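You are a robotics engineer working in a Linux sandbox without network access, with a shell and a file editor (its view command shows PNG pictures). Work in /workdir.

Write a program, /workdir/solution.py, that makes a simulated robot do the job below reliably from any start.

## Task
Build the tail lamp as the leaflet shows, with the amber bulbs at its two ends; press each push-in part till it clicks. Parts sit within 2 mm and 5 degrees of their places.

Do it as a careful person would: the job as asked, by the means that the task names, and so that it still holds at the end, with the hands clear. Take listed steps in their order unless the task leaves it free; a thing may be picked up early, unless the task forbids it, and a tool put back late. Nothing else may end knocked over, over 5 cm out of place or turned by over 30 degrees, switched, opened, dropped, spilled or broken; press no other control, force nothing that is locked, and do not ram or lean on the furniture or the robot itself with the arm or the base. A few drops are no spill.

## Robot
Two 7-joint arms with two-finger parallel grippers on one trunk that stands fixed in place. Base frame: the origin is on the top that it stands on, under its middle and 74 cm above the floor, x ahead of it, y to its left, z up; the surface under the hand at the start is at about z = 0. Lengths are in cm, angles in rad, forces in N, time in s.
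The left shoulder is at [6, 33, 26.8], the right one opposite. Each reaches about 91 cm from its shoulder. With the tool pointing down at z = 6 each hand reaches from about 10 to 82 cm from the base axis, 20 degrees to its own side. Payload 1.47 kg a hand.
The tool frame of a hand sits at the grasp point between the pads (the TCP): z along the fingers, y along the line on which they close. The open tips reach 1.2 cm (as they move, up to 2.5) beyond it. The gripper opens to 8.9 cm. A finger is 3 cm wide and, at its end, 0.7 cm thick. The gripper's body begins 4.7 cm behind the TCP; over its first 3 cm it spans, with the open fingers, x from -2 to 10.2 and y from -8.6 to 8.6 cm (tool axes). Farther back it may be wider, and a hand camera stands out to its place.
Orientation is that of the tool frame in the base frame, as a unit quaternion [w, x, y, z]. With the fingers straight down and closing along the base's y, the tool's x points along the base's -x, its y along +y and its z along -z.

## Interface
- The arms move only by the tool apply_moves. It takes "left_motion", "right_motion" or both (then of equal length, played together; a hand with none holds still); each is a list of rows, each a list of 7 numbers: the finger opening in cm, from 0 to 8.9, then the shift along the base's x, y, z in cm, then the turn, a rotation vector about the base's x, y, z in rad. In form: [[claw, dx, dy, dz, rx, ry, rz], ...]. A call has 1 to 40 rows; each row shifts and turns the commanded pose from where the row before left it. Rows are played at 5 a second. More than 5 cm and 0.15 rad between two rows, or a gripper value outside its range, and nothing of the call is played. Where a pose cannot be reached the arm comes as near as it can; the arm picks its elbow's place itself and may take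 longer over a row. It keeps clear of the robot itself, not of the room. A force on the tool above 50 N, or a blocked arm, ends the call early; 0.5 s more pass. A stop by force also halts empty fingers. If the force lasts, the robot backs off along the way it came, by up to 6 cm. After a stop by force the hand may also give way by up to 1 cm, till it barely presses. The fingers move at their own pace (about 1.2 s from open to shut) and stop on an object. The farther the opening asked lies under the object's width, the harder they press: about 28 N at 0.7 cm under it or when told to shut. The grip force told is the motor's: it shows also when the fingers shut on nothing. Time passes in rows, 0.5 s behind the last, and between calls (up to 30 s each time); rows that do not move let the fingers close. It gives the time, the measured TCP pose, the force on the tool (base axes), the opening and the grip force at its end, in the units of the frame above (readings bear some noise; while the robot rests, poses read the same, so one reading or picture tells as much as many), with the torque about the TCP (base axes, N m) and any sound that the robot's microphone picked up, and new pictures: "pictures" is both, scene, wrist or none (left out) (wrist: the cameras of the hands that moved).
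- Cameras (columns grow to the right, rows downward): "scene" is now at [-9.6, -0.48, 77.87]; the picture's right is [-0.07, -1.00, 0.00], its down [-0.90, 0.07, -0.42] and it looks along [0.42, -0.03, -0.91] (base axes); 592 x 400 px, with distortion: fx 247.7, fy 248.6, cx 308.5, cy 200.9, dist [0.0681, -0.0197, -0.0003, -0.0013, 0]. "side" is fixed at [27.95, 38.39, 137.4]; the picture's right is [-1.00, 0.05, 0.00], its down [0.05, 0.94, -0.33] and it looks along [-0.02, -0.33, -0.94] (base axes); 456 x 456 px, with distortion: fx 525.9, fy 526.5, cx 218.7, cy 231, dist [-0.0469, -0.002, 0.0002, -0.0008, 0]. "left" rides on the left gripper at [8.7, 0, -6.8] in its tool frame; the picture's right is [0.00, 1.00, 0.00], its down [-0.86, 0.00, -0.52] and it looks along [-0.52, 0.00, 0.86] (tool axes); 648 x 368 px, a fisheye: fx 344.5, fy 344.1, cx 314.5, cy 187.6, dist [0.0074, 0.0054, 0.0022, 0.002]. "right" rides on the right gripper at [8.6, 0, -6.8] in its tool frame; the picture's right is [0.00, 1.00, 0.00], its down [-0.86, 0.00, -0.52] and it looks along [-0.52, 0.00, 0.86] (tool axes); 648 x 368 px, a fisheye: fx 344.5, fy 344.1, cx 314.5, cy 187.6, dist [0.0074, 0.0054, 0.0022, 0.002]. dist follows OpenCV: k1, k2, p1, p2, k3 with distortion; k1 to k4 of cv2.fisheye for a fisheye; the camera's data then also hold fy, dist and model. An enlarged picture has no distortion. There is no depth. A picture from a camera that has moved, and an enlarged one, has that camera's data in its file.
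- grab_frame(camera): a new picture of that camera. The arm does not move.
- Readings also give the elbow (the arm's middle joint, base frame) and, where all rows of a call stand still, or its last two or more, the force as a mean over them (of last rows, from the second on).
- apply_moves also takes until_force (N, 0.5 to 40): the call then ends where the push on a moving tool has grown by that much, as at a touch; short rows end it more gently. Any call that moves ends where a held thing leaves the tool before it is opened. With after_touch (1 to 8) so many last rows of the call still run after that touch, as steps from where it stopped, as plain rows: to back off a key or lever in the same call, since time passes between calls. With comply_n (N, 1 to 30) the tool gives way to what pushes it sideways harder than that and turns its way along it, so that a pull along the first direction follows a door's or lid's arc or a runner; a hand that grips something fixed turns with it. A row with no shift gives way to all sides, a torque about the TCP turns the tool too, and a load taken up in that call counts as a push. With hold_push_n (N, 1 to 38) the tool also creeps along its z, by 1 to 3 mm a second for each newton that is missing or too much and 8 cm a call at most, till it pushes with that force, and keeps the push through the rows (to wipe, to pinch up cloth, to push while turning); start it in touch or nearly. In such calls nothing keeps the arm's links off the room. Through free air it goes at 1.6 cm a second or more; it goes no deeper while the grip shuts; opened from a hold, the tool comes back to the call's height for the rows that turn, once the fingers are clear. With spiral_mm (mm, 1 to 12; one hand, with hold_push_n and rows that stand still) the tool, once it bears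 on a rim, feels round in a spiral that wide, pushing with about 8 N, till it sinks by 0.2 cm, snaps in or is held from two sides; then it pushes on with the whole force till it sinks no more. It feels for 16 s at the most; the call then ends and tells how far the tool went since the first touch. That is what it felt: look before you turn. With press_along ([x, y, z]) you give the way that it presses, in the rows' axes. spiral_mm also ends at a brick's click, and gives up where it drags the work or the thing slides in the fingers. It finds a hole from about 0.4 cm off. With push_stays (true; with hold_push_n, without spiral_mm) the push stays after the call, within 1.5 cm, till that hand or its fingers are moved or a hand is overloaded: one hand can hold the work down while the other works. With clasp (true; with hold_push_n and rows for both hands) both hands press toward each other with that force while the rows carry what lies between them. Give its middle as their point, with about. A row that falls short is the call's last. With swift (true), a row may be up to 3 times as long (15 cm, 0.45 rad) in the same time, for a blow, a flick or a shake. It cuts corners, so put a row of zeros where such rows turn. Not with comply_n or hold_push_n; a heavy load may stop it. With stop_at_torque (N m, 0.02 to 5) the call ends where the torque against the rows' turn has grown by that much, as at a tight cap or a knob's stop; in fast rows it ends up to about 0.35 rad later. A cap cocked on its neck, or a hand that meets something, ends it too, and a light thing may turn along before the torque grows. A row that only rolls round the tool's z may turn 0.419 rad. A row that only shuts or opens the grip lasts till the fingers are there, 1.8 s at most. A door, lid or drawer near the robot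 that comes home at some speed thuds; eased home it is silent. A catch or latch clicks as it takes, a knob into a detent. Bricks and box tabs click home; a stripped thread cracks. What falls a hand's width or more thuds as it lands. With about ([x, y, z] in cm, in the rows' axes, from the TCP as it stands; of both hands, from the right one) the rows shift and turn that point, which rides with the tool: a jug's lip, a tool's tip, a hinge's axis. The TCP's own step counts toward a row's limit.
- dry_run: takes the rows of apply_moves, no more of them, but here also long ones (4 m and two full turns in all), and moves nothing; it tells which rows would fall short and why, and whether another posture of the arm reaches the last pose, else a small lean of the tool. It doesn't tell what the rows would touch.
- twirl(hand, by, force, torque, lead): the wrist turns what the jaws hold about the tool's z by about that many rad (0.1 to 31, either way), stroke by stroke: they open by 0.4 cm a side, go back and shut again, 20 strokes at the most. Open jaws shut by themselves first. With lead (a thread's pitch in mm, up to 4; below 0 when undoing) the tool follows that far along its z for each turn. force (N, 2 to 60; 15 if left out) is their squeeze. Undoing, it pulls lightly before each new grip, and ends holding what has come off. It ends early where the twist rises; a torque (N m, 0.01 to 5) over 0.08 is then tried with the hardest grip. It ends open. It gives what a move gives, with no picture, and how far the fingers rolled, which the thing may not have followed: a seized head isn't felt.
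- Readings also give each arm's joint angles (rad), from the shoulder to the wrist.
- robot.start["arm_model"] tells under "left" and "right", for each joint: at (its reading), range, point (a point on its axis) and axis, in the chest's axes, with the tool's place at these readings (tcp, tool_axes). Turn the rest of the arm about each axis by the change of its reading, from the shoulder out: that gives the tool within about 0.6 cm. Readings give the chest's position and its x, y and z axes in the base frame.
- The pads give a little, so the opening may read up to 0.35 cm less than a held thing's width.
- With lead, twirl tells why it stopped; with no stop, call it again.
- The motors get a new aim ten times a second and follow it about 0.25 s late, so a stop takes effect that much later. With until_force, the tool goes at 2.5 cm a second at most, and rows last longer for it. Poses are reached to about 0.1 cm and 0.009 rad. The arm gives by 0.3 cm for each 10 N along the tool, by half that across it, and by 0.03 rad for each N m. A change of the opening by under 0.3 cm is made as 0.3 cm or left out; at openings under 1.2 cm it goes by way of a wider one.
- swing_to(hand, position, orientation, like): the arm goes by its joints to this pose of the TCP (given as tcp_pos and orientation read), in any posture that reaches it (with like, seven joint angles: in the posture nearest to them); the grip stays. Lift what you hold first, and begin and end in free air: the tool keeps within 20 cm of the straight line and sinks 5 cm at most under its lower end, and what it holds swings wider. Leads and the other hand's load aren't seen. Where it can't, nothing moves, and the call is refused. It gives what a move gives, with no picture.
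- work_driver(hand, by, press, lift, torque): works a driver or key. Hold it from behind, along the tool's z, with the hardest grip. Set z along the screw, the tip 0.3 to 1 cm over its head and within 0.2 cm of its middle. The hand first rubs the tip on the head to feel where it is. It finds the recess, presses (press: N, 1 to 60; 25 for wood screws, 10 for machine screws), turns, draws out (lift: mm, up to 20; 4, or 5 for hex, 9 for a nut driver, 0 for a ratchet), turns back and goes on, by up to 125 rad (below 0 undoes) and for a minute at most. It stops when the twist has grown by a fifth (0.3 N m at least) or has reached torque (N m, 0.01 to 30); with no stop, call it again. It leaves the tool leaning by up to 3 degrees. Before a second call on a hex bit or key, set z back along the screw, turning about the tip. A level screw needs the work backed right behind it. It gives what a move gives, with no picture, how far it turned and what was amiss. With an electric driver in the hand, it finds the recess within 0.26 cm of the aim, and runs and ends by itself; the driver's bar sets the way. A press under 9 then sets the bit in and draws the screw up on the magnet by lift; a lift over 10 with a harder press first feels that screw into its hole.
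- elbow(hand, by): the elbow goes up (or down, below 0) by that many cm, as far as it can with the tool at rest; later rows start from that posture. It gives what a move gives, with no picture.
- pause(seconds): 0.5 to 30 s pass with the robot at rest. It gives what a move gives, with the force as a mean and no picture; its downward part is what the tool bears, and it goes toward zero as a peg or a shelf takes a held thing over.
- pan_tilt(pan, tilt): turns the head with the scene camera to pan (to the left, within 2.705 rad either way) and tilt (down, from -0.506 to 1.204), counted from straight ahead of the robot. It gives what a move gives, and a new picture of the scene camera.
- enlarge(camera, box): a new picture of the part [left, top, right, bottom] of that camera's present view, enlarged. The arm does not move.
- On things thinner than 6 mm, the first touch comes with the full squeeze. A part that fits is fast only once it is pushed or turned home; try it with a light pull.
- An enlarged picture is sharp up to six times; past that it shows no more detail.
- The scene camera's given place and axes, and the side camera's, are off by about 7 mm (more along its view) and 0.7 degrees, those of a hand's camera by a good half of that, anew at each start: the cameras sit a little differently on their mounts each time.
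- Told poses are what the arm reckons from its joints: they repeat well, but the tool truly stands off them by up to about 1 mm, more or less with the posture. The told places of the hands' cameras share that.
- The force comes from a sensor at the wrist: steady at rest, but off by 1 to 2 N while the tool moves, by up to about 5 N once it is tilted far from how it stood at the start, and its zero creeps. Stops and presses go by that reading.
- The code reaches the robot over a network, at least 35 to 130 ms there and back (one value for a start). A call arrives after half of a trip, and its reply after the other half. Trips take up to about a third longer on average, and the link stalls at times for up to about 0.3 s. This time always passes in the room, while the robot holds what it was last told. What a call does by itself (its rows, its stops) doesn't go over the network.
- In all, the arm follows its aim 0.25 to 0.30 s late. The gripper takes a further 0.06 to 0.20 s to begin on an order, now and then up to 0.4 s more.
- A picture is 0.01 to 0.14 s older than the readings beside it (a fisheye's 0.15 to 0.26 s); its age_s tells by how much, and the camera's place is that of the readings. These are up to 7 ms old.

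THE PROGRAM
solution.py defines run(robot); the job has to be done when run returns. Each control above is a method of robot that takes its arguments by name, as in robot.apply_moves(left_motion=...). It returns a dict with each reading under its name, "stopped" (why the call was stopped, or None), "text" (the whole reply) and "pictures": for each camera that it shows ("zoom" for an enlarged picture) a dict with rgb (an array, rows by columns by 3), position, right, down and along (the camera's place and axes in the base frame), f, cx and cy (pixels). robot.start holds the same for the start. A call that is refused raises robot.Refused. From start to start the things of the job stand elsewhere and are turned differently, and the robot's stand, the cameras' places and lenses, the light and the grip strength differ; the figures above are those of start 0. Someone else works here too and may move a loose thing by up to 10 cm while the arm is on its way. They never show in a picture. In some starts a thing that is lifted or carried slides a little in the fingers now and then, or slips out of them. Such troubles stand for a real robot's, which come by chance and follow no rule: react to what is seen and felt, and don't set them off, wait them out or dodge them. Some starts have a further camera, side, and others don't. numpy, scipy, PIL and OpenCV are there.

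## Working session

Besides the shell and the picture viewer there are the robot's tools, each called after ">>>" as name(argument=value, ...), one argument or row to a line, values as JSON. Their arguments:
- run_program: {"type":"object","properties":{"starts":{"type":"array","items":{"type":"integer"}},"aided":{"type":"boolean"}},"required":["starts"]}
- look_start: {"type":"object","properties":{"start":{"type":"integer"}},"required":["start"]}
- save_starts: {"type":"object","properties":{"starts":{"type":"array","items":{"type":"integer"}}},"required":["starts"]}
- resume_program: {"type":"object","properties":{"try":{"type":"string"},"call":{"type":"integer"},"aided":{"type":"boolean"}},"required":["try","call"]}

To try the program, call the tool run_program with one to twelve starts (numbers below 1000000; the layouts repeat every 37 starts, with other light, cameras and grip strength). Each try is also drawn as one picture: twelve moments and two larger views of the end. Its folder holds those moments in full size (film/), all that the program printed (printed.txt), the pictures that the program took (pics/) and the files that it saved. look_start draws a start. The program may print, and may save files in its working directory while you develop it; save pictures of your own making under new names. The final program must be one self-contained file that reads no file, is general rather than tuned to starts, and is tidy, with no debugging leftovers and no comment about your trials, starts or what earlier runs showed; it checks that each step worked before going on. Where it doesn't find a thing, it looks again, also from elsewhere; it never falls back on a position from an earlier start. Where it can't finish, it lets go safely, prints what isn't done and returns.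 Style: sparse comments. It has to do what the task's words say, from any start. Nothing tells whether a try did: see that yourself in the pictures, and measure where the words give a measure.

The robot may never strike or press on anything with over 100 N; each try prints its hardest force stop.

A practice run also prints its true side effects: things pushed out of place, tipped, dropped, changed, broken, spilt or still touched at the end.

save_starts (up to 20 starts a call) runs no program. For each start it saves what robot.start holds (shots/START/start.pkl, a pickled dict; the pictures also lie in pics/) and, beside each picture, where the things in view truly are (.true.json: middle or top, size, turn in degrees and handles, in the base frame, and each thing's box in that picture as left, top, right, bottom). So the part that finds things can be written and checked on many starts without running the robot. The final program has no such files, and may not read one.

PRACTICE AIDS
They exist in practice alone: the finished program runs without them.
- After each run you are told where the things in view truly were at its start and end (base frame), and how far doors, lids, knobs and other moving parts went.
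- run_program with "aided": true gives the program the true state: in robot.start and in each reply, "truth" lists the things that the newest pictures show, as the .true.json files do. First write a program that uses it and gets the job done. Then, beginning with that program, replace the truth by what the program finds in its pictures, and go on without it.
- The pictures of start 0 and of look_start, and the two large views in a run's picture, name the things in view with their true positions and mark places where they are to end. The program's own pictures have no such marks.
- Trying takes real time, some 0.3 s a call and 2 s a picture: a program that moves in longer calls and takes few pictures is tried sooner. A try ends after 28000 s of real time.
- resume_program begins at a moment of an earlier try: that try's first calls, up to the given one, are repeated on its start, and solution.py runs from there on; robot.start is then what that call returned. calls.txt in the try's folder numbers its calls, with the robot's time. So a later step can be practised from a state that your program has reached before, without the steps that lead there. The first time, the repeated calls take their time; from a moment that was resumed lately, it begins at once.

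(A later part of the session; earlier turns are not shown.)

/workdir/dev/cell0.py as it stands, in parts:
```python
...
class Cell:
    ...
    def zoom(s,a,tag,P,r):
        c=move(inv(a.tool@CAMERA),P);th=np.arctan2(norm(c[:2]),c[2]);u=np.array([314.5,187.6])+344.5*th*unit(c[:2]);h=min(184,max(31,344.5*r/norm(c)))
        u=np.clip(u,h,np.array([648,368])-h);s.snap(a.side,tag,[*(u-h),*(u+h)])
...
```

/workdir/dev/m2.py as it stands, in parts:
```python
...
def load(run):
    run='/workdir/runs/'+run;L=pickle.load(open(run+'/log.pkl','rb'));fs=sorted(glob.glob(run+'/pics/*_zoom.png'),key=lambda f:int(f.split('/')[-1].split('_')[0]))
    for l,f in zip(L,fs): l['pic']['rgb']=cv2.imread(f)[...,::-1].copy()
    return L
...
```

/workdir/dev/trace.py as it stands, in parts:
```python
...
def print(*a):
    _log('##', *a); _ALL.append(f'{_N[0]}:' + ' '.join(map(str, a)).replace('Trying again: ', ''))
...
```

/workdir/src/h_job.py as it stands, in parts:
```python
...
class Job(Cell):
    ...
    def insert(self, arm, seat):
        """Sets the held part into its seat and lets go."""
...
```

```bash
cd /workdir && for s in 12 9 4 16; do echo == $s; grep -n -A14 '^> insert' runs/018_start$s/log.txt | head -0; awk '/^> work_on (grommet|steel)/{p=1} /^> work_on relay/{p=0} p' runs/018_start$s/log.txt | grep -E 'hold_push|^> (work_on|press|insert|restage)|^< (press|sits|inspect)|##|until_force' | cut -c1-170 | head -38; done
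```

```text
== 12
> work_on grommet {[-14.4    0.     1.45] t0 y0}
< inspect  = [left [V141 V142 V143]] <grommet [19.19 33.48  0.91] t2 y0 s0.54> 0.8s
< sits  = False  0.0s
  680 apply l [ 0.01  0.03 -8.28] until_force=3.5 -> [20.52 32.95  3.26] t21 F[-0.6  0.4  0.1] w2.92 g0   
> insert left {[-14.4    0.     1.45] t0 y0}
  689 apply l [-0.04  0.12 -7.46] until_force=3.5 -> [30.13 15.63  5.75] t20 F[ 0.3 -0.3  0.4] w2.16 g14  STOP  touch 
  690 apply l [0. 0. 0.] hold_push_n=8 spiral_mm=3 -> [30.07 15.56  4.94] t21 F[0.6 0.3 0.8] w2.04 g12  STOP  it sank and bears again, or is held from two sides [-0.12, 0
  691 apply l [0. 0. 0.] hold_push_n=5 -> [30.09 15.55  4.92] t21 F[-0.9  1.   4. ] w2.04 g12   
> press left grommet {[-14.4    0.     1.45] t0 y0}
  696 apply l [ 0.    0.   -5.91] until_force=3.5 -> [30.88 14.46  6.59] t0 F[0.  0.2 0.6] w0.00 g23  STOP  touch 
  697 apply l [0. 0. 0.] hold_push_n=32 -> [30.31 14.91  5.68] t0 F[ 0.1  0.1 -0.3] w0.00 g23 HEARD snap STOP  the force on the tool passed its limit at 50 N (the reading
< press  = True  0.1s
> work_on grommet {[14.4   0.    1.45] t0 y0}
< inspect  = [left [V146 V147 V148]] <grommet [25.92 43.11  0.86] t68 y-1 s0.42> 0.8s
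< sits  = False  0.0s
> restage left <grommet [25.92 43.11  0.86] t68 y-1 s0.42> {[14.4   0.    1.45] t0 y0}
  713 apply l [ 0.    0.   -8.68] until_force=3.5 -> [26.   44.57  2.89] t28 F[ 0.1 -0.1 -0.2] w2.92 g0   
  718 apply l [ 0.    0.   -9.24] until_force=3.5 -> [45.24 13.11  2.91] t40 F[-1.1  0.5  1.1] w1.88 g4  STOP  touch 
> work_on grommet {[14.4   0.    1.45] t0 y0}
< inspect  = [left [V149 V150 V151]] <grommet [44.49 14.38  0.9 ] t2 y0 s1.00> 0.6s
< sits  = False  0.0s
  734 apply l [ 0.    0.   -7.84] until_force=3.5 -> [44.57 14.3   3.51] t8 F[ 0.2 -0.1  0.3] w2.88 g0   
> insert left {[14.4   0.    1.45] t0 y0}
  743 apply l [-0.03  0.09 -7.46] until_force=3.5 -> [ 34.42 -14.13   5.65] t7 F[-0.3 -0.6 -0.7] w2.20 g17  STOP  touch 
  744 apply l [0. 0. 0.] hold_push_n=8 spiral_mm=3 -> [ 34.34 -14.1    5.06] t8 F[ 0.3 -0.9  0.6] w2.20 g17  STOP  it sank and bears again, or is held from two sides [-0.
  745 apply l [0. 0. 0.] hold_push_n=5 -> [ 34.35 -14.1    5.05] t8 F[-0.7  0.9  4.4] w2.20 g17   
> press left grommet {[14.4   0.    1.45] t0 y0}
## Trying again: the fingers find no way to press the grommet.
> work_on grommet {[14.4   0.    1.45] t0 y0}
< inspect  = [right [V154 V155 V156]] <grommet [ 34.29 -14.15   2.48] t2 y-83 s1.00> 0.7s
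< sits  = True  0.4s
> press right grommet {[14.4   0.    1.45] t0 y0}
  762 apply r [ 0.   -0.   -5.91] until_force=3.5 -> [ 34.37 -14.05   5.82] t0 F[-0.9  0.3  0.9] w0.00 g22  STOP  touch 
  763 apply r [0. 0. 0.] hold_push_n=32 -> [ 34.38 -14.03   5.7 ] t0 F[-2.4 -2.5 31.2] w0.00 g22 HEARD snap  
< press  = True  0.1s
> work_on steel collar {[-14.4   0.    1.6] t0 y0}
< inspect  = [left [V157 V158 V159]] <steel collar [37.27 32.76  1.98] t1 y0 s0.56> 0.6s
< sits  = False  0.0s
== 9
> work_on grommet {[-14.4    0.     1.45] t0 y0}
< inspect  = [left [V119 V120 V121]] <grommet [24.45 53.32  0.91] t1 y-0 s0.49> 0.8s
< sits  = False  0.0s
  571 apply l [ 0.02 -0.01 -7.84] until_force=3.5 -> [24.61 53.6   3.32] t1 F[-0.1 -0.2 -0.7] w2.92 g0   
> insert left {[-14.4    0.     1.45] t0 y0}
  581 apply l [-0.21 -0.01 -7.47] until_force=3.5 -> [34.2  18.76  5.1 ] t0 F[-0.4 -0.2  0.6] w2.04 g10  STOP  touch 
  582 apply l [0. 0. 0.] hold_push_n=5 -> [34.19 18.77  5.07] t0 F[-0.8  0.7  5.4] w2.04 g10   
> press left grommet {[-14.4    0.     1.45] t0 y0}
  587 apply l [ 0.    0.   -5.91] until_force=3.5 -> [34.22 18.42  5.73] t0 F[-0.1  0.   0.1] w0.00 g22  STOP  touch 
  588 apply l [0. 0. 0.] hold_push_n=32 -> [34.23 18.4   5.6 ] t0 F[-4.8  3.5 35.6] w0.00 g22 HEARD snap  
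< press  = True  0.1s
> work_on grommet {[14.4   0.    1.45] t0 y0}
< inspect  = [left [V124 V125 V126]] <grommet [18.75 48.95  0.88] t1 y0 s0.47> 0.6s
< sits  = False  0.0s
  603 apply l [-0.01  0.   -7.93] until_force=3.5 -> [18.74 48.98  3.56] t11 F[-0.1  0.  -0.8] w2.88 g0   
> insert left {[14.4   0.    1.45] t0 y0}
  613 apply l [-0.11  0.17 -7.5 ] until_force=3.5 -> [ 34.83 -10.16   5.2 ] t12 F[-0.3  0.5  0.1] w2.04 g10  STOP  touch 
  614 apply l [0. 0. 0.] hold_push_n=5 -> [ 34.84 -10.16   5.19] t12 F[-0.3  1.   4.3] w2.04 g9   
> press left grommet {[14.4   0.    1.45] t0 y0}
## Trying again: the fingers find no way to press the grommet.
> work_on grommet {[14.4   0.    1.45] t0 y0}
< inspect  = [left [V129 V130 V131]] <grommet [ 34.34 -10.78   1.86] t81 y-2 s1.00> 2.0s
< sits  = False  0.3s
> restage left <grommet [ 34.34 -10.78   1.86] t81 y-2 s1.00> {[14.4   0.    1.45] t0 y0}
## Trying again: the fingers find no way to the grommet.
> work_on grommet {[14.4   0.    1.45] t0 y0}
< inspect  = [left [V132 V133 V134]] <grommet [ 34.3  -10.75   1.82] t85 y-3 s1.00> 1.3s
< sits  = False  0.2s
> restage left <grommet [ 34.3  -10.75   1.82] t85 y-3 s1.00> {[14.4   0.    1.45] t0 y0}
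## Trying again: the fingers find no way to the grommet.
> work_on grommet {[14.4   0.    1.45] t0 y0}
< inspect  = [left [V135 V136 V137]] <grommet [ 34.22 -10.72   1.9 ] t77 y-39 s1.00> 1.3s
< sits  = False  0.2s
> restage left <grommet [ 34.22 -10.72   1.9 ] t77 y-39 s1.00> {[14.4   0.    1.45] t0 y0}
## Trying again: the fingers find no way to the grommet.
> work_on grommet {[14.4   0.    1.45] t0 y0}
< inspect  = [left [V138 V139 V140]] <grommet [ 35.62 -10.79   1.93] t56 y12 s1.00> 1.7s
< sits  = False  0.0s
== 4
> work_on grommet {[-14.4    0.     1.45] t0 y0}
< inspect  = [left [V111 V112 V113]] <grommet [18.26 37.7   0.97] t2 y0 s0.60> 0.7s
< sits  = False  0.0s
  539 apply l [ 0.01  0.01 -7.96] until_force=3.5 -> [19.   37.18  3.71] t32 F[-0.4  0.3  0.2] w2.92 g0   
> insert left {[-14.4    0.     1.45] t0 y0}
  549 apply l [-0.03  0.07 -7.47] until_force=3.5 -> [48.69 -4.59  5.3 ] t30 F[-0.4  0.1  1.2] w2.09 g11  STOP  touch 
  550 apply l [0. 0. 0.] hold_push_n=5 -> [48.71 -4.6   5.28] t30 F[-1.5  1.4  5.1] w2.09 g11   
> press left grommet {[-14.4    0.     1.45] t0 y0}
  556 apply l [-0.    0.   -5.91] until_force=3.5 -> [47.93 -4.56  5.72] t0 F[-0.3  0.5  0.9] w0.00 g22  STOP  touch 
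  557 apply l [0. 0. 0.] hold_push_n=32 -> [47.92 -4.6   5.59] t0 F[-2.3  2.6 30.1] w0.00 g22 HEARD snap  
< press  = True  0.1s
> work_on grommet {[14.4   0.    1.45] t0 y0}
< inspect  = [left [V116 V117 V118]] <grommet [25.35 40.92  1.84] t2 y0 s0.52> 0.7s
< sits  = False  0.0s
  572 apply l [-0.02 -0.05 -7.03] until_force=3.5 -> [25.42 41.04  4.4 ] t11 F[0.  0.  0.1] w2.95 g0   
> insert left {[14.4   0.    1.45] t0 y0}
  581 apply l [ 0.12  0.09 -7.42] until_force=3.5 -> [19.12 -3.51  5.16] t9 F[-0.3  0.5  1.2] w2.03 g10  STOP  touch 
  582 apply l [0. 0. 0.] hold_push_n=5 -> [19.13 -3.5   5.15] t9 F[-1.   1.4  5.4] w2.03 g10   
> press left grommet {[14.4   0.    1.45] t0 y0}
  587 apply l [-0.   -0.   -5.91] until_force=3.5 -> [19.19 -3.48  5.72] t0 F[-0.3  0.2  0.6] w0.00 g22  STOP  touch 
  588 apply l [0. 0. 0.] hold_push_n=32 -> [19.18 -3.49  5.59] t0 F[-2.5  4.2 32.6] w0.00 g22 HEARD snap  
< press  = True  0.1s
> work_on steel collar {[-14.4   0.    1.6] t0 y0}
< inspect  = [left [V121 V122 V123]] <steel collar [39.26 19.85  1.06] t43 y1 s0.68> 0.6s
< sits  = False  0.0s
  603 apply l [-0.   -0.   -7.77] until_force=3.5 -> [39.2  21.25  3.79] t43 F[-0.2  0.3  0.6] w2.23 g0   
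> insert left {[-14.4   0.    1.6] t0 y0}
  613 apply l [-0.18  0.19 -7.33] until_force=3.5 -> [48.65 -4.36  5.68] t0 F[-0.3  0.2  0.8] w1.60 g28  STOP  touch 
  614 apply l [0. 0. 0.] hold_push_n=5 -> [48.66 -4.37  5.67] t0 F[-1.7  1.5  4.3] w1.60 g28   
> press left steel collar {[-14.4   0.    1.6] t0 y0}
  619 apply l [ 0.  -0.  -5.4] until_force=3.5 -> [47.79 -4.59  6.08] t0 F[-0.5  0.4  0.9] w0.00 g23  STOP  touch 
  620 apply l [0. 0. 0.] hold_push_n=32 -> [47.82 -4.62  6.06] t0 F[-2.5  2.9 30.2] w0.00 g22   
< press  = True  0.1s
> work_on steel collar {[14.4  0.   1.6] t0 y0}
< inspect  = [left [V126 V127 V128]] <steel collar [52.21 20.5   1.09] t1 y0 s0.56> 0.6s
< sits  = False  0.0s
  635 apply l [ 0.    0.   -7.21] until_force=3.5 -> [52.06 20.52  3.92] t1 F[-0.1 -0.1  0.5] w2.29 g0   
> insert left {[14.4  0.   1.6] t0 y0}
== 16
> work_on grommet {[-14.4    0.     1.45] t0 y0}
< inspect  = [left [V153 V154 V155]] <grommet [14.68 37.42  0.9 ] t179 y-0 s0.55> 0.9s
< sits  = False  0.0s
> restage left <grommet [14.68 37.42  0.9 ] t179 y-0 s0.55> {[-14.4    0.     1.45] t0 y0}
## Trying again: the fingers find no way to the grommet.
> work_on grommet {[-14.4    0.     1.45] t0 y0}
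< inspect  = [left [V156 V157 V158]] <grommet [18.06 46.74  0.9 ] t1 y-0 s0.40> 0.9s
< sits  = False  0.0s
  800 apply l [-0.  0. -8.] until_force=3.5 -> [17.85 46.78  3.54] t21 F[-0.1  0.1  0.9] w2.89 g0   
> insert left {[-14.4    0.     1.45] t0 y0}
  811 apply l [-0.14  0.11 -7.51] until_force=3.5 -> [36.64 -4.56  5.71] t20 F[ 1.2 -0.5  0.2] w2.09 g12  STOP  touch 
  812 apply l [0. 0. 0.] hold_push_n=8 spiral_mm=3 -> [36.65 -4.58  5.19] t18 F[0.4 1.1 1.3] w2.05 g10  STOP  it sank and bears again, or is held from two sides [0.02, 0.
  813 apply l [0. 0. 0.] hold_push_n=5 -> [36.66 -4.6   5.17] t18 F[-0.9  2.2  5.1] w2.05 g11   
> press left grommet {[-14.4    0.     1.45] t0 y0}
  818 apply l [ 0.    0.   -5.91] until_force=3.5 -> [36.36 -4.35  5.77] t0 F[0.  0.3 1.1] w0.00 g23  STOP  touch 
  819 apply l [0. 0. 0.] hold_push_n=32 -> [36.42 -4.38  5.63] t0 F[-3.2  4.1 31.5] w0.00 g22 HEARD snap  
< press  = True  0.1s
> work_on grommet {[14.4   0.    1.45] t0 y0}
< inspect  = [left [V161 V162 V163]] <grommet [14.66 37.39  0.89] t178 y0 s0.55> 0.7s
< sits  = False  0.0s
> restage left <grommet [14.66 37.39  0.89] t178 y0 s0.55> {[14.4   0.    1.45] t0 y0}
## Trying again: the fingers find no way to the grommet.
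> work_on grommet {[14.4   0.    1.45] t0 y0}
< inspect  = [left [V164 V165 V166]] <grommet [14.66 37.37  0.86] t177 y-0 s0.55> 0.6s
< sits  = False  0.0s
> restage left <grommet [14.66 37.37  0.86] t177 y-0 s0.55> {[14.4   0.    1.45] t0 y0}
## Trying again: the fingers find no way to the grommet.
> work_on grommet {[14.4   0.    1.45] t0 y0}
< inspect  = [left [V167 V168 V169]] <grommet [14.68 37.38  0.9 ] t177 y-0 s0.55> 1.1s
< sits  = False  0.0s
> restage left <grommet [14.68 37.38  0.9 ] t177 y-0 s0.55> {[14.4   0.    1.45] t0 y0}
## Trying again: the fingers find no way to the grommet.
> work_on grommet {[14.4   0.    1.45] t0 y0}
< inspect  = [left [V170 V171 V172]] <grommet [14.67 37.38  0.89] t177 y0 s0.55> 0.7s
< sits  = False  0.0s
> restage left <grommet [14.67 37.38  0.89] t177 y0 s0.55> {[14.4   0.    1.45] t0 y0}
## Trying again: the fingers find no way to the grommet.
> work_on grommet {[14.4   0.    1.45] t0 y0}
```

```bash
cd /workdir && for s in 4 12; do echo == $s; grep -E 'HEARD|^> insert|hold_push_n=32|^> press' runs/018_start$s/log.txt | sed -E 's/\{.*//; s/\[0. 0. 0.\] //; s/STOP.*/STOP/' | cut -c1-130 | tr '\n' '|' | sed 's/> insert/\n/g' | sed -E 's/ +/ /g; s/apply [lr] //g; s/hold_push_n=//g' | cut -c1-260; done; cat dev/at.py; ls runs/018_start4
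```

```text
== 4

 left |
 left |
 left |
 left |
 left | 218 32 -> [42.67 -4.26 7.61] t1 F[-3. 3.3 31.3] w1.93 g28 HEARD snap |
 left |> press left amber bulb | 279 32 -> [24.32 -3.9 8.92] t0 F[-3.6 6.2 36. ] w0.00 g22 HEARD snap |
 left | 304 32 -> [36.51 -4.11 7.37] t4 F[-2.1 3. 29.9] w1.96 g28 HEARD snap |
 left | 329 32 -> [30.92 -3.93 7.64] t1 F[-2.1 3. 31.1] w1.96 g28 HEARD snap |
 left | 354 32 -> [33.56 1.18 5.96] t1 F[-0.9 1.6 28. ] w1.12 g18 HEARD snap |
 right | 379 32 -> [42.97 -4.44 6.35] t0 F[-1.8 -2.6 30.9] w5.80 g28 HEARD snap |
 right | 405 32 -> [24.16 -3.74 6.3 ] t2 F[-1.6 -3.1 31.3] w5.80 g28 HEARD snap |
 right | 430 32 -> [33.31 -4.09 6.28] t1 F[-1.8 -3.1 30.3] w5.80 g28 HEARD snap |
 right | 455 32 -> [33.69 1.38 6.64] t4 F[-2. -3.7 31.9] w4.19 g28 HEARD snap |
 right | 480 32 -> [39.48 0.97 5.58] t1 F[-3.3 -2.4 30.8] w3.20 g27 HEARD snap |
 right |> press right round reflector | 523 32 -> [27.88 1.47 6.12] t0 F[-2. -4. 32.7] w0.00 g22 HEARD snap |
 left |> press left grommet | 557 32 -> [47.92 -4.6 5.59] t0 F[-2.3 2.6 30.1] w0.00 g22 HEARD snap |
 left |> press left grommet | 588 32 -> [19.18 -3.49 5.59] t0 F[-2.5 4.2 32.6] w0.00 g22 HEARD snap |
 left |> press left steel collar | 620 32 -> [47.82 -4.62 6.06] t0 F[-2.5 2.9 30.2] w0.00 g22 |
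 left | 645 8 spiral_mm=3 -> [18.84 -3.43 5.69] t1 F[-0.9 0.2 1. ] w1.57 g20 HEARD pop STOP| 647 -> [18.79 -3.47 5.68] t1 F[-0.3 0.1 0.4] w2.20 g0 HEARD snap |
 right |
 right |> press right relay | 707 32 -> [33.4 -9.7 8.96] t0 F[-3.2 -2.5 29.3] w0.00 g22 HEARD snap |
== 12

 left |
 left |
 left |
 left |
 left | 216 32 -> [31.48 9.36 7.53] t0 F[-2.1 3.3 32.7] w1.96 g28 HEARD snap |
 left | 241 32 -> [33.54 -8.83 7.65] t11 F[-1.4 3.2 31.2] w1.92 g28 HEARD snap |
 left | 267 32 -> [32.19 2.85 7.63] t1 F[-2.7 3.6 32.2] w1.92 g28 HEARD snap |
 left |> press left clear bulb | 362 32 -> [33.11 -2.57 8.95] t0 F[-2. 2.9 30.1] w0.00 g22 HEARD snap |
 left | 386 32 -> [27.24 -0.58 5.95] t2 F[-1.7 3.1 28.8] w1.08 g20 HEARD snap | 387 -> [27.21 -0.6 6.04] t2 F[ 0.4 -0.1 -0.2] w1.72 g0 HEARD pop |> press left small bulb | 392 32 -> [27.38 -0.64 7.6 ] t1 F[-2.8 3.3 33.3] w0.00 g22 HEARD snap |
 right | 416 32 -> [31.47 9.42 6.97] t1 F[-3. -3. 30.9] w5.80 g27 HEARD snap |
 right | 442 32 -> [33.64 -9.07 7.09] t1 F[-3.1 -1.5 31.2] w5.80 g28 HEARD snap |
 right | 469 32 -> [32.59 -0.08 6.2 ] t1 F[-2.6 -2.7 31.8] w5.80 g28 HEARD snap |
 right |> press right round reflector | 570 32 -> [26.73 5.23 6.04] t0 F[-2.6 -2.7 32.9] w0.00 g22 HEARD snap |
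 right |
 right |> press right round reflector | 664 32 -> [27.97 -6.31 6. ] t0 F[-3.2 -1.8 32. ] w0.00 g22 HEARD snap |
 left |> press left grommet | 697 32 -> [30.31 14.91 5.68] t0 F[ 0.1 0.1 -0.3] w0.00 g23 HEARD snap STOP|
 left |> press left grommet |> press right grommet | 763 32 -> [ 34.38 -14.03 5.7 ] t0 F[-2.4 -2.5 31.2] w0.00 g22 HEARD snap |
 left |> press left steel collar | 795 32 -> [30.87 14.49 6.09] t1 F[-1.8 2. 32.6] w0.00 g22 |
 left |> press left steel collar | 826 32 -> [ 34.42 -14.07 6.12] t1 F[-1.2 1.8 29.8] w0.00 g22 |
 right |> press right relay | 859 32 -> [38.02 0.82 8.83] t0 F[-2.6 -1.1 27.8] w0.00 g23 HEARD snap |
# at.py run start call x y z : hand geometry at a stop (orientation from the last swing before the call)
import sys, pickle, re, numpy as np
sys.path.insert(0,'/workdir'); import solution as S
np.set_printoptions(precision=1, suppress=True, linewidth=200)
d='runs/%03d_start%s/'%(int(sys.argv[1]),sys.argv[2]); txt=open(d+'log.txt').read()
ns=[int(x) for x in re.findall(r'  (\d+) swing [lr] ',txt)]; sw=pickle.load(open(d+'swings.pkl','rb'))
k=max(i for i,n in enumerate(ns) if n<int(sys.argv[3])); side,q0,g,q,o=sw[k]
org,ax=S.links(side,q); T=S.pose(np.array(sys.argv[4:7],float),ax[0,3]); print(side,q,'x',T[:3,0],'y',T[:3,1],'z',T[:3,2])
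print((S.balls(side,q)[0]-org[0,3]+T[:3,3])[6:].T)
calls.txt
film
film.png
log.pkl
log.txt
pics
printed.txt
solution.py
swings.pkl
```

```bash
cd /workdir && python - <<'E'
import pickle,sys,glob
sys.path.insert(0,'.')
for s in (4,12,9,16,0,3):
    P=pickle.load(open(f'runs/018_start{s}/log.pkl','rb'))
    last=None
    for p in P:
        c=[(t['centre'],t.get('size')) for t in (p['truth'] or []) if 'collar' in t['name'] and t['centre'][2]>2.3]
        if c and c!=last: print(s,p['n'],p['tag'],c); last=c
E
grep -n -B3 -A25 'insert left {\[14.4  0.   1.6' runs/018_start4/log.txt | cut -c1-200 | head -50; grep -l collar dev/e*.py
```

```text
4 609 study_hold/work_on [([36.4, -1.3, 10.1], [1.6, 1.6, 2.2])]
4 612 line_up/g [([48.0, -4.8, 9.8], [1.6, 1.6, 2.2])]
4 626 look_round/inspect [([47.8, -4.7, 2.7], [1.6, 1.6, 2.2])]
4 640 study_hold/work_on [([47.8, -4.7, 2.7], [1.6, 1.6, 2.2]), ([33.4, 8.4, 10.2], [1.6, 1.6, 2.2])]
4 643 line_up/g [([47.8, -4.7, 2.7], [1.6, 1.6, 2.2]), ([19.1, -3.6, 9.7], [1.6, 1.6, 2.2])]
4 653 look_round/inspect [([47.8, -4.7, 2.7], [1.6, 1.6, 2.2]), ([19.2, -3.6, 2.7], [1.6, 1.6, 2.2])]
12 783 study_hold/work_on [([51.9, 10.5, 10.2], [1.6, 1.6, 2.2])]
12 786 line_up/g [([31.0, 14.7, 9.8], [1.6, 1.6, 2.2])]
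12 800 look_round/inspect [([30.8, 14.4, 2.7], [1.6, 1.6, 2.2])]
12 814 study_hold/work_on [([30.8, 14.4, 2.7], [1.6, 1.6, 2.2]), ([48.3, 6.8, 10.2], [1.6, 1.6, 2.2])]
12 817 line_up/g [([30.8, 14.4, 2.7], [1.6, 1.6, 2.2]), ([34.4, -14.1, 9.7], [1.6, 1.6, 2.2])]
12 833 look_round/inspect [([30.8, 14.4, 2.7], [1.6, 1.6, 2.2]), ([34.3, -14.0, 2.7], [1.6, 1.6, 2.2])]
9 681 study_hold/work_on [([51.8, 26.1, 10.2], [1.6, 1.6, 2.2])]
9 684 line_up/g [([34.2, 18.6, 9.7], [1.6, 1.6, 2.2])]
9 698 look_round/inspect [([34.1, 18.4, 2.7], [1.6, 1.6, 2.2])]
16 894 study_hold/work_on [([35.1, 17.4, 10.3], [1.6, 1.6, 2.2])]
16 897 line_up/g [([36.4, -4.5, 9.7], [1.6, 1.6, 2.2])]
16 911 look_round/inspect [([36.4, -4.5, 2.7], [1.6, 1.6, 2.2])]
16 925 study_hold/work_on [([36.4, -4.5, 2.7], [1.6, 1.6, 2.2]), ([35.7, 17.3, 10.3], [1.6, 1.6, 2.2])]
16 928 line_up/g [([36.4, -4.5, 2.7], [1.6, 1.6, 2.2]), ([12.5, 11.8, 9.7], [1.6, 1.6, 2.2])]
16 937 look_round/inspect [([36.4, -4.5, 2.7], [1.6, 1.6, 2.2])]
0 791 study_hold/work_on [([17.7, 4.2, 10.5], [1.6, 1.6, 2.2])]
0 794 line_up/g [([38.2, -10.5, 9.7], [1.6, 1.6, 2.2])]
0 810 look_round/inspect [([38.2, -10.5, 2.7], [1.6, 1.6, 2.2])]
0 824 study_hold/work_on [([29.5, 2.1, 10.2], [1.6, 1.6, 2.2]), ([38.2, -10.5, 2.7], [1.6, 1.6, 2.2])]
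0 832 look_round/inspect [([38.2, -10.5, 2.7], [1.6, 1.6, 2.2])]
0 846 study_hold/work_on [([38.5, 7.8, 10.2], [1.6, 1.6, 2.2]), ([38.2, -10.5, 2.7], [1.6, 1.6, 2.2])]
0 849 line_up/g [([12.4, 1.8, 9.8], [1.6, 1.6, 2.2]), ([38.2, -10.5, 2.7], [1.6, 1.6, 2.2])]
0 861 look_round/inspect [([38.2, -10.5, 2.7], [1.6, 1.6, 2.2])]
3 710 study_hold/work_on [([18.5, 7.1, 10.2], [1.6, 1.6, 2.2])]
3 713 line_up/g [([38.4, 8.3, 9.8], [1.6, 1.6, 2.2])]
3 727 look_round/inspect [([38.5, 8.2, 2.7], [1.6, 1.6, 2.2])]
3 742 study_hold/work_on [([38.5, 8.2, 2.7], [1.6, 1.6, 2.2]), ([21.7, -5.7, 10.4], [1.6, 1.6, 2.2])]
3 745 line_up/g [([38.5, 8.2, 2.7], [1.6, 1.6, 2.2]), ([42.7, -20.3, 9.8], [1.6, 1.6, 2.2])]
3 755 look_round/inspect [([38.5, 8.2, 2.7], [1.6, 1.6, 2.2]), ([42.4, -20.1, 2.8], [1.6, 1.6, 2.2])]
3 770 look_round/inspect [([38.5, 8.2, 2.7], [1.6, 1.6, 2.2]), ([42.5, -20.1, 2.7], [1.6, 1.6, 2.2])]
770-  637 apply l [0.   0.   8.63]  -> [52.1  20.48 12.49] t1 F[-0.2  0.2  0.1] w1.60 g20   
771-  638 swing l   -> [33.11  8.51 12.98] t0 F[-0.1  0.   0.2] w1.60 g20   
772-< find_held V129 = <steel collar [-0.28 -0.02  2.72] t178 y-170 s0.89> moved [-0.08 -0.02 -0.1 ] [ 0.   -0.04  0.  ] 0.1s
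773:> insert left {[14.4  0.   1.6] t0 y0}
774-> line_up left {[14.4  0.   1.6] t0 y0} 0
775-  641 swing l   -> [18.91 -3.44 12.54] t2 F[-0.3  0.   0.1] w1.60 g20   
776-< find_held V130 = <steel collar [-0.28 -0.02  2.72] t178 y-170 s0.84> moved [ 0.  0. -0.] [-0.  0.  0.] 0.1s
777-< refit_housing [V130] = [{[33.55 -4.03  0.05] t0 y178} 0.76] moved [0.12 0.05 0.03] -0.002 0.1s
778-< line_up  = [{[18.97 -3.44  5.47] t178 y172} False]  0.3s
779-  644 apply l [ 0.12  0.07 -7.31] until_force=3.5 -> [19.06 -3.4   6.95] t2 F[-0.3 -0.1  0.1] w1.60 g20  STOP  touch 
780-  645 apply l [0. 0. 0.] hold_push_n=8 spiral_mm=3 -> [18.84 -3.43  5.69] t1 F[-0.9  0.2  1. ] w1.57 g20 HEARD pop STOP  it sank and bears again, or is held from two sides [-0.21, 0.04, 0.0]
781-  646 apply l [0. 0. 0.] hold_push_n=5 -> [18.9  -3.49  5.65] t1 F[-1.8  2.4  6.4] w1.57 g19   
782-  647 apply l [0. 0. 0.]  -> [18.79 -3.47  5.68] t1 F[-0.3  0.1  0.4] w2.20 g0 HEARD snap  
783-  648 apply l [0.   0.   5.74]  -> [18.74 -3.48 11.28] t1 F[-0.2  0.   0.2] w2.20 g0   
784-> work_on relay {[0.   5.54 2.3 ] t0 y0}
785-> inspect <relay [ 23.01 -39.36   2.15] t0 y0 s0.57>
786-  649 swing l   -> [32.99 30.99 29.98] t0 F[ 0.   0.  -0.1] w2.20 g0   
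787-  650 apply r [0. 0. 0.]  -> [ 33.04 -27.98  29.99] t0 F[ 0.6  0.4 -0.5] w8.84 g0   
788-  651 swing r   -> [ 29.07 -35.86  12.02] t23 F[0.3 0.  0.3] w8.84 g0   
789-  654 swing r   -> [ 29.   -42.87  11.98] t23 F[ 0.3 -0.2 -0.6] w8.84 g0   
790-  657 swing r   -> [ 21.91 -41.47  13.8 ] t13 F[ 0.4  0.1 -0.4] w8.84 g0   
791-< find [V131 V132 V133] relay = [<relay [ 23.   -39.25   2.09] t3 y-0 s0.61>] 0.70/0.73 0.7s
792-< best_twin [V131 V132 V133] = 0.03  0.2s
793-< inspect  = [right [V131 V132 V133]] <relay [ 23.   -39.25   2.09] t3 y95 s0.57> 1.3s
794-> sits <relay [ 23.   -39.25   2.09] t3 y95 s0.57> {[0.   5.54 2.3 ] t0 y0} [V131 V132 V133]
795-< sits  = False  0.0s
796-< direct <relay [ 23.   -39.25   2.09] t3 y95 s0.57> {[33.34 -9.56  2.3 ] t0 y178} = [0.77 {[ 0.27 -1.04  4.74] t150 y-75} 2.80 {[33.34 -9.56  2.1 ] t0 y-2}] pitch 30 tip [-0.04  0.17  2.59] pick 
797-> pick right <relay [ 23.   -39.25   2.09] t3 y95 s0.57> {[ 0.27 -1.04  4.74] t150 y-75} 2.80
798-  660 apply r [0. 0. 0.]  -> [ 21.9  -41.5   13.78] t13 F[ 0.4  0.2 -0.4] w3.47 g0   
dev/e5.py
dev/e6.py
```

```bash
cd /workdir && ls pics | head -50; grep -n -i 'collar' dev/e5.py dev/e6.py | cut -c1-220; grep -n -i 'snap\|pop' runs/008*/printed.txt | cut -c1-160 | head -30
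```

```text
m.png
m2.png
dev/e5.py:13:              ('small plate bulb',0,(0,-5.34,2.9),1.1,.9,'any'),('indicator lens',0,(-9.36,0,2.8),5.8,2.2,0),('red lens',0,(0,0,2.8),5.8,2.2,0),('steel collar',0,(14.4,0,.6),1.6,.45,None)]
dev/e6.py:12:        jobs=[('grommet',(24.43,53.5,0),0,1.85,2.1,.6,(14.4,0,1.3),.7),('collar',(33.87,31.55,.9),0,2.2,1.6,.4,(14.4,0,1.4),1.57),('bulb',(32.5,42.4,.9),147,3.7,2,1.3,(9.36,0,2.9),0),('sbulb',(38.7,24.4,0),2
dev/e6.py:30:            Us=[H@pose(to,turn(Z*f))@g for f in((0,np.pi) if name not in('grommet','collar','refl') else (-az+(name=='refl')*1.571,np.pi-az+(name=='refl')*1.571))];U=min(Us,key=lambda U:a.posture(shifted(U,Z
```

```bash
cd /workdir && for r in runs/008* runs/01[0-4]*; do echo "== $r"; grep -n -i -A14 'collar' $r/printed.txt | cut -c1-150 | grep -i -B4 -A1 'snap\|pop' | head -24; done 2>/dev/null | head -60; ls runs | head -30; ls runs/001*/pics runs/002*/pics | head -40
```

```text
== runs/008_start12
== runs/010_start9
== runs/011_start9
== runs/012_start12
== runs/012_start18
== runs/013_start9
== runs/014_start9
002_start1
003_start0
004_start9
005_start9
006_start2
006_start4
006_start9
007_start0
007_start1
007_start3
008_start12
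009_start10
009_start11
009_start13
009_start16
009_start17
009_start2
009_start4
009_start7
009_start8
009_start9
010_start9
011_start9
012_start12
012_start18
013_start9
014_start9
015_start12
016_start12
017_start10
runs/002_start1/pics:
000_left.json
000_left.png
000_right.json
000_right.png
000_scene.json
000_scene.png
000_side.json
000_side.pngls: cannot access 'runs/001*/pics': No such file or directory
```

```bash
cd /workdir && ls runs/008_start12 runs/014_start9 runs/013_start9; for r in runs/008* runs/01[0-4]*; do echo "== $r"; grep -c -i collar $r/*.txt; done 2>/dev/null | head -40; grep -n -i 'collar' runs/01[0-4]*/log.txt runs/008*/log.txt 2>/dev/null | cut -c1-200 | head -20
```

```text
runs/008_start12:
calls.txt
film
film.png
log.pkl
out.txt
pics
printed.txt
solution.py

runs/013_start9:
calls.txt
film
film.png
log.pkl
out.txt
pics
printed.txt
solution.py

runs/014_start9:
calls.txt
film
film.png
log.pkl
out.txt
pics
printed.txt
solution.py
== runs/008_start12
runs/008_start12/calls.txt:0
runs/008_start12/out.txt:2
runs/008_start12/printed.txt:0
== runs/010_start9
runs/010_start9/calls.txt:0
runs/010_start9/out.txt:0
runs/010_start9/printed.txt:0
== runs/011_start9
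runs/011_start9/calls.txt:0
runs/011_start9/out.txt:1
runs/011_start9/printed.txt:0
== runs/012_start12
runs/012_start12/calls.txt:0
runs/012_start12/out.txt:0
runs/012_start12/printed.txt:0
== runs/012_start18
runs/012_start18/calls.txt:0
runs/012_start18/out.txt:0
runs/012_start18/printed.txt:0
== runs/013_start9
runs/013_start9/calls.txt:0
runs/013_start9/out.txt:0
runs/013_start9/printed.txt:0
== runs/014_start9
runs/014_start9/calls.txt:0
runs/014_start9/out.txt:0
runs/014_start9/printed.txt:0
```

```bash
cd /workdir && grep -i -A16 'collar' runs/011_start9/out.txt | cut -c1-170; grep -i -A18 'steel collar' runs/008_start12/out.txt | cut -c1-170 | tail -20; python - <<'E'
import json,glob
for f in sorted(glob.glob('/workdir/runs/003_start0/pics/*.json'))[:30]:
    j=json.load(open(f)); print(f[-16:], end=' ')
E
```

```text
== collar
   exact 2 [0.04 0.01 0.01]
48 down [33.89 31.52  5.18] F [-0.3 -0.1 -0.1] w 2.56 0.0 {}
49 grip [33.88 31.54  5.19] F [-0.1 -0.1 -0.2] w 1.6 24.9 {}
   exact 2 [-0.08  0.02 -0.06]
goal [ 34.82 -10.26   5.71]
65 touch [ 34.92 -10.34   7.72] F [0.  0.  0.5] w 1.6 25.6 {'stopped': "stopped in row 7 (left hand): the force on the tool changed by as much as was asked; the commanded
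66 spiral [ 34.53 -10.23   5.96] F [-0.2  0.7  1.6] w 1.6 25.4 {'stopped': 'stopped in row 4 (left hand): it sank and bears again, or is held from two sides; the commande
67 push8 [ 34.58 -10.25   5.94] F [-1.7  2.2  7.7] w 1.6 25.5 {}
68 push14 [ 34.57 -10.23   5.92] F [-1.1  1.2 12. ] w 1.6 25.4 {}
69 push20 [ 34.56 -10.19   5.8 ] F [-1.3  2.9 16.9] w 1.6 25.3 {'heard': 'snap'}
70 open [ 34.54 -10.15   5.82] F [0.  0.1 0. ] w 2.35 0.0 {}
== bulb
   exact 2 [-0.03 -0.06 -0.01]
79 down [32.48 42.4   5.74] F [-0.3  0.2  0.1] w 2.95 0.0 {}
80 grip [32.48 42.4   5.75] F [-0.4  0.3  0.3] w 1.96 24.6 {}
   exact 1 [-0.01  0.   -0.  ]
steel collar [37.3, 32.8, 2.0] 172.0
steel collar [37.0, 27.2, 2.0] 12.0
amber bulb [33.8, 28.7, 3.0] -90.0
clear bulb [31.8, 43.0, 1.9] 107.0
clear bulb [30.9, 34.5, 2.8] -103.0
amber bulb [25.3, 23.9, 2.8] 148.0
small plate bulb [40.8, 23.7, 2.3] -90.0
red lens [52.2, -31.3, 3.2] 67.0
indicator lens [40.2, -24.2, 3.2] -89.0
indicator lens [40.2, -39.2, 3.2] -139.0
small plate lens [51.6, -42.6, 2.2] 90.0
== reflector cup 2.561549818510958
5 down [47.77 38.19  4.16] F [ 0.4  0.4 -0.1] w 6.0 0.0 {"left joints allow a turn about the tool's z of": [4.712, -2.094]}
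7 grip [47.77 38.19  4.17] F [0.2 0.3 0.4] w 4.64 15.9 {"left joints allow a turn about the tool's z of": [4.712, -2.094]}
8 lift [47.86 38.2  12.11] F [ 0.1  0.1 -0.3] w 4.64 16.6 {"left joints allow a turn about the tool's z of": [4.712, -1.222]}
12 hover [31.43  9.5   8.28] F [-0.4  0.2  0.1] w 4.64 16.6 {}
goal [31.46  9.49  6.  ]
14 touch [31.47  9.44  6.06] F [-0.1 -0.1  0.3] w 4.64 16.5 {'stopped': "stopped in row 25 (left hand): the force on the tool changed by as much as was asked; the command
clock: 32.2
left_tcp_pos: [31.47, 9.44, 6.06]
cs/000_left.json s/000_right.json s/000_scene.json cs/000_side.json cs/001_left.json s/001_right.json s/001_scene.json cs/002_zoom.json cs/003_zoom.json cs/004_zoom.json cs/005_zoom.json cs/006_zoom.json cs/007_zoom.json cs/008_zoom.json cs/009_zoom.json 
```

```bash
cd /workdir && for s in 3 0 16 9; do echo == $s;  awk '/^> work_on steel/{p=1} /^> work_on relay/{p=0} p' runs/018_start$s/log.txt | grep -E 'hold_push|HEARD|^> (press|insert)|^< line_up|until_force.*STOP' | sed -E 's/\{.*\}//; s/\[0. 0. 0.\] //; s/STOP.*/STOP/; s/ +/ /g' | cut -c1-130; done; python - <<'E'
import json,glob,cv2,numpy as np
fs=sorted(glob.glob('/workdir/runs/003_start0/pics/*zoom.png')); print(len(fs))
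ims=[cv2.resize(cv2.imread(f),(200,150)) for f in fs[:20]]
while len(ims)%5: ims.append(ims[0]*0)
cv2.imwrite('/workdir/pics/m.png',np.vstack([np.hstack(ims[i:i+5]) for i in range(0,len(ims),5)]))
E
```

```text
== 3
> insert left 
< line_up = [ False] 0.2s
 714 apply l [ 0.14 -0.15 -7.3 ] until_force=3.5 -> [38.61 8.37 6.98] t1 F[-0.1 0.9 -1. ] w1.56 g17 STOP
 715 apply l hold_push_n=8 spiral_mm=3 -> [38.53 8.4 5.74] t1 F[0.5 0.6 0. ] w1.56 g17 STOP
 716 apply l hold_push_n=5 -> [38.53 8.39 5.73] t1 F[0.6 1.3 3.4] w1.56 g16 
> press left steel collar 
 721 apply l [-0. 0. -5.4] until_force=3.5 -> [38.61 8.17 6.14] t0 F[-0.2 0.3 -0.7] w0.00 g23 STOP
 722 apply l hold_push_n=32 -> [38.6 8.17 6.12] t0 F[-3.5 2.1 31.6] w0.00 g22 
> insert left 
< line_up = [ False] 0.2s
 746 apply l [-0.32 0.12 -7.33] until_force=3.5 -> [ 42.52 -20. 7.14] t10 F[ 0.1 0.5 -1.5] w1.60 g17 STOP
 747 apply l hold_push_n=8 spiral_mm=3 -> [ 42.4 -19.83 5.89] t12 F[ 1.5 -1.2 -0.9] w1.60 g16 HEARD pop STOP
 748 apply l hold_push_n=5 -> [ 42.43 -19.89 5.83] t12 F[0.2 0.6 5.7] w1.60 g16 
> press left steel collar 
> press right steel collar 
 764 apply r [ 0. 0. -5.4] until_force=3.5 -> [ 42.65 -20.17 6.31] t0 F[ 0. -0.5 0.2] w0.00 g22 STOP
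 765 apply r hold_push_n=32 -> [ 42.75 -20.1 6.19] t1 F[-4.4 -2.3 32.6] w0.00 g22 HEARD snap 
== 0
> insert left 
< line_up = [ False] 0.3s
 795 apply l [ 0.08 -0.04 -7.34] until_force=3.5 -> [ 40.21 -10.67 6.73] t19 F[0.2 0.7 0.1] w1.55 g20 STOP
 796 apply l hold_push_n=8 spiral_mm=3 -> [ 40.27 -10.62 5.2 ] t20 F[ 0.1 -0.3 0.9] w1.55 g20 STOP
 797 apply l hold_push_n=5 -> [ 40.27 -10.63 5.19] t20 F[0.4 0.9 3.7] w1.55 g20 
> press left steel collar 
 803 apply l [ 0. -0. -5.4] until_force=3.5 -> [ 38.39 -10.57 6.11] t0 F[ 0.2 -0.2 0.4] w0.00 g23 STOP
 804 apply l hold_push_n=32 -> [ 38.4 -10.58 6.09] t0 F[-1.8 3.8 31.7] w0.00 g22 
> insert left 
 826 apply l [-0. 0. -9.25] until_force=3.5 -> [29.58 9.03 4.03] t20 F[0. 0.2 0.3] w1.60 g19 STOP
> insert left 
< line_up = [ False] 0.3s
 851 apply l hold_push_n=5 -> [12.14 1.68 4.92] t1 F[0.6 0.4 4.7] w1.60 g19 
> press left steel collar 
> press left steel collar 
> press left steel collar 
> press left steel collar 
== 16
> insert left 
< line_up = [ False] 0.3s
 898 apply l [ 0.03 0.09 -7.25] until_force=3.5 -> [36.41 -4.39 6.01] t19 F[-0.2 0.6 1.2] w1.56 g18 STOP
 899 apply l hold_push_n=5 -> [36.4 -4.4 5.99] t19 F[-0.6 0.6 4.1] w1.56 g17 
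> press left steel collar 
 904 apply l [ 0. 0. -5.4] until_force=3.5 -> [36.39 -4.28 6.16] t0 F[-0.2 0.7 1.7] w0.00 g22 STOP
 905 apply l hold_push_n=32 -> [36.39 -4.29 6.14] t1 F[-0.9 2.2 29.6] w0.00 g22 
> insert left 
< line_up = [ False] 0.3s
 930 apply l hold_push_n=5 -> [12.72 11.57 5.18] t9 F[ 0. -0.3 3.8] w1.60 g18 
> press left steel collar 
> press left steel collar 
> press left steel collar 
== 9
> insert left 
< line_up = [ False] 0.3s
 685 apply l [-0.02 -0.09 -7.36] until_force=3.5 -> [34.15 18.81 7.25] t1 F[-0.5 0. -0.1] w1.60 g19 STOP
 686 apply l hold_push_n=8 spiral_mm=3 -> [34.11 18.72 5.68] t1 F[ 0.7 -0.5 -0.1] w1.60 g19 STOP
 687 apply l hold_push_n=5 -> [34.12 18.72 5.67] t1 F[-1.8 1. 5.4] w1.60 g19 
> press left steel collar 
 692 apply l [-0. -0. -5.4] until_force=3.5 -> [34.24 18.51 6.09] t0 F[ 0. 0.1 -0.1] w0.00 g23 STOP
 693 apply l hold_push_n=32 -> [34.23 18.53 6.06] t1 F[-3.6 1.5 32.1] w0.00 g21 
8
```

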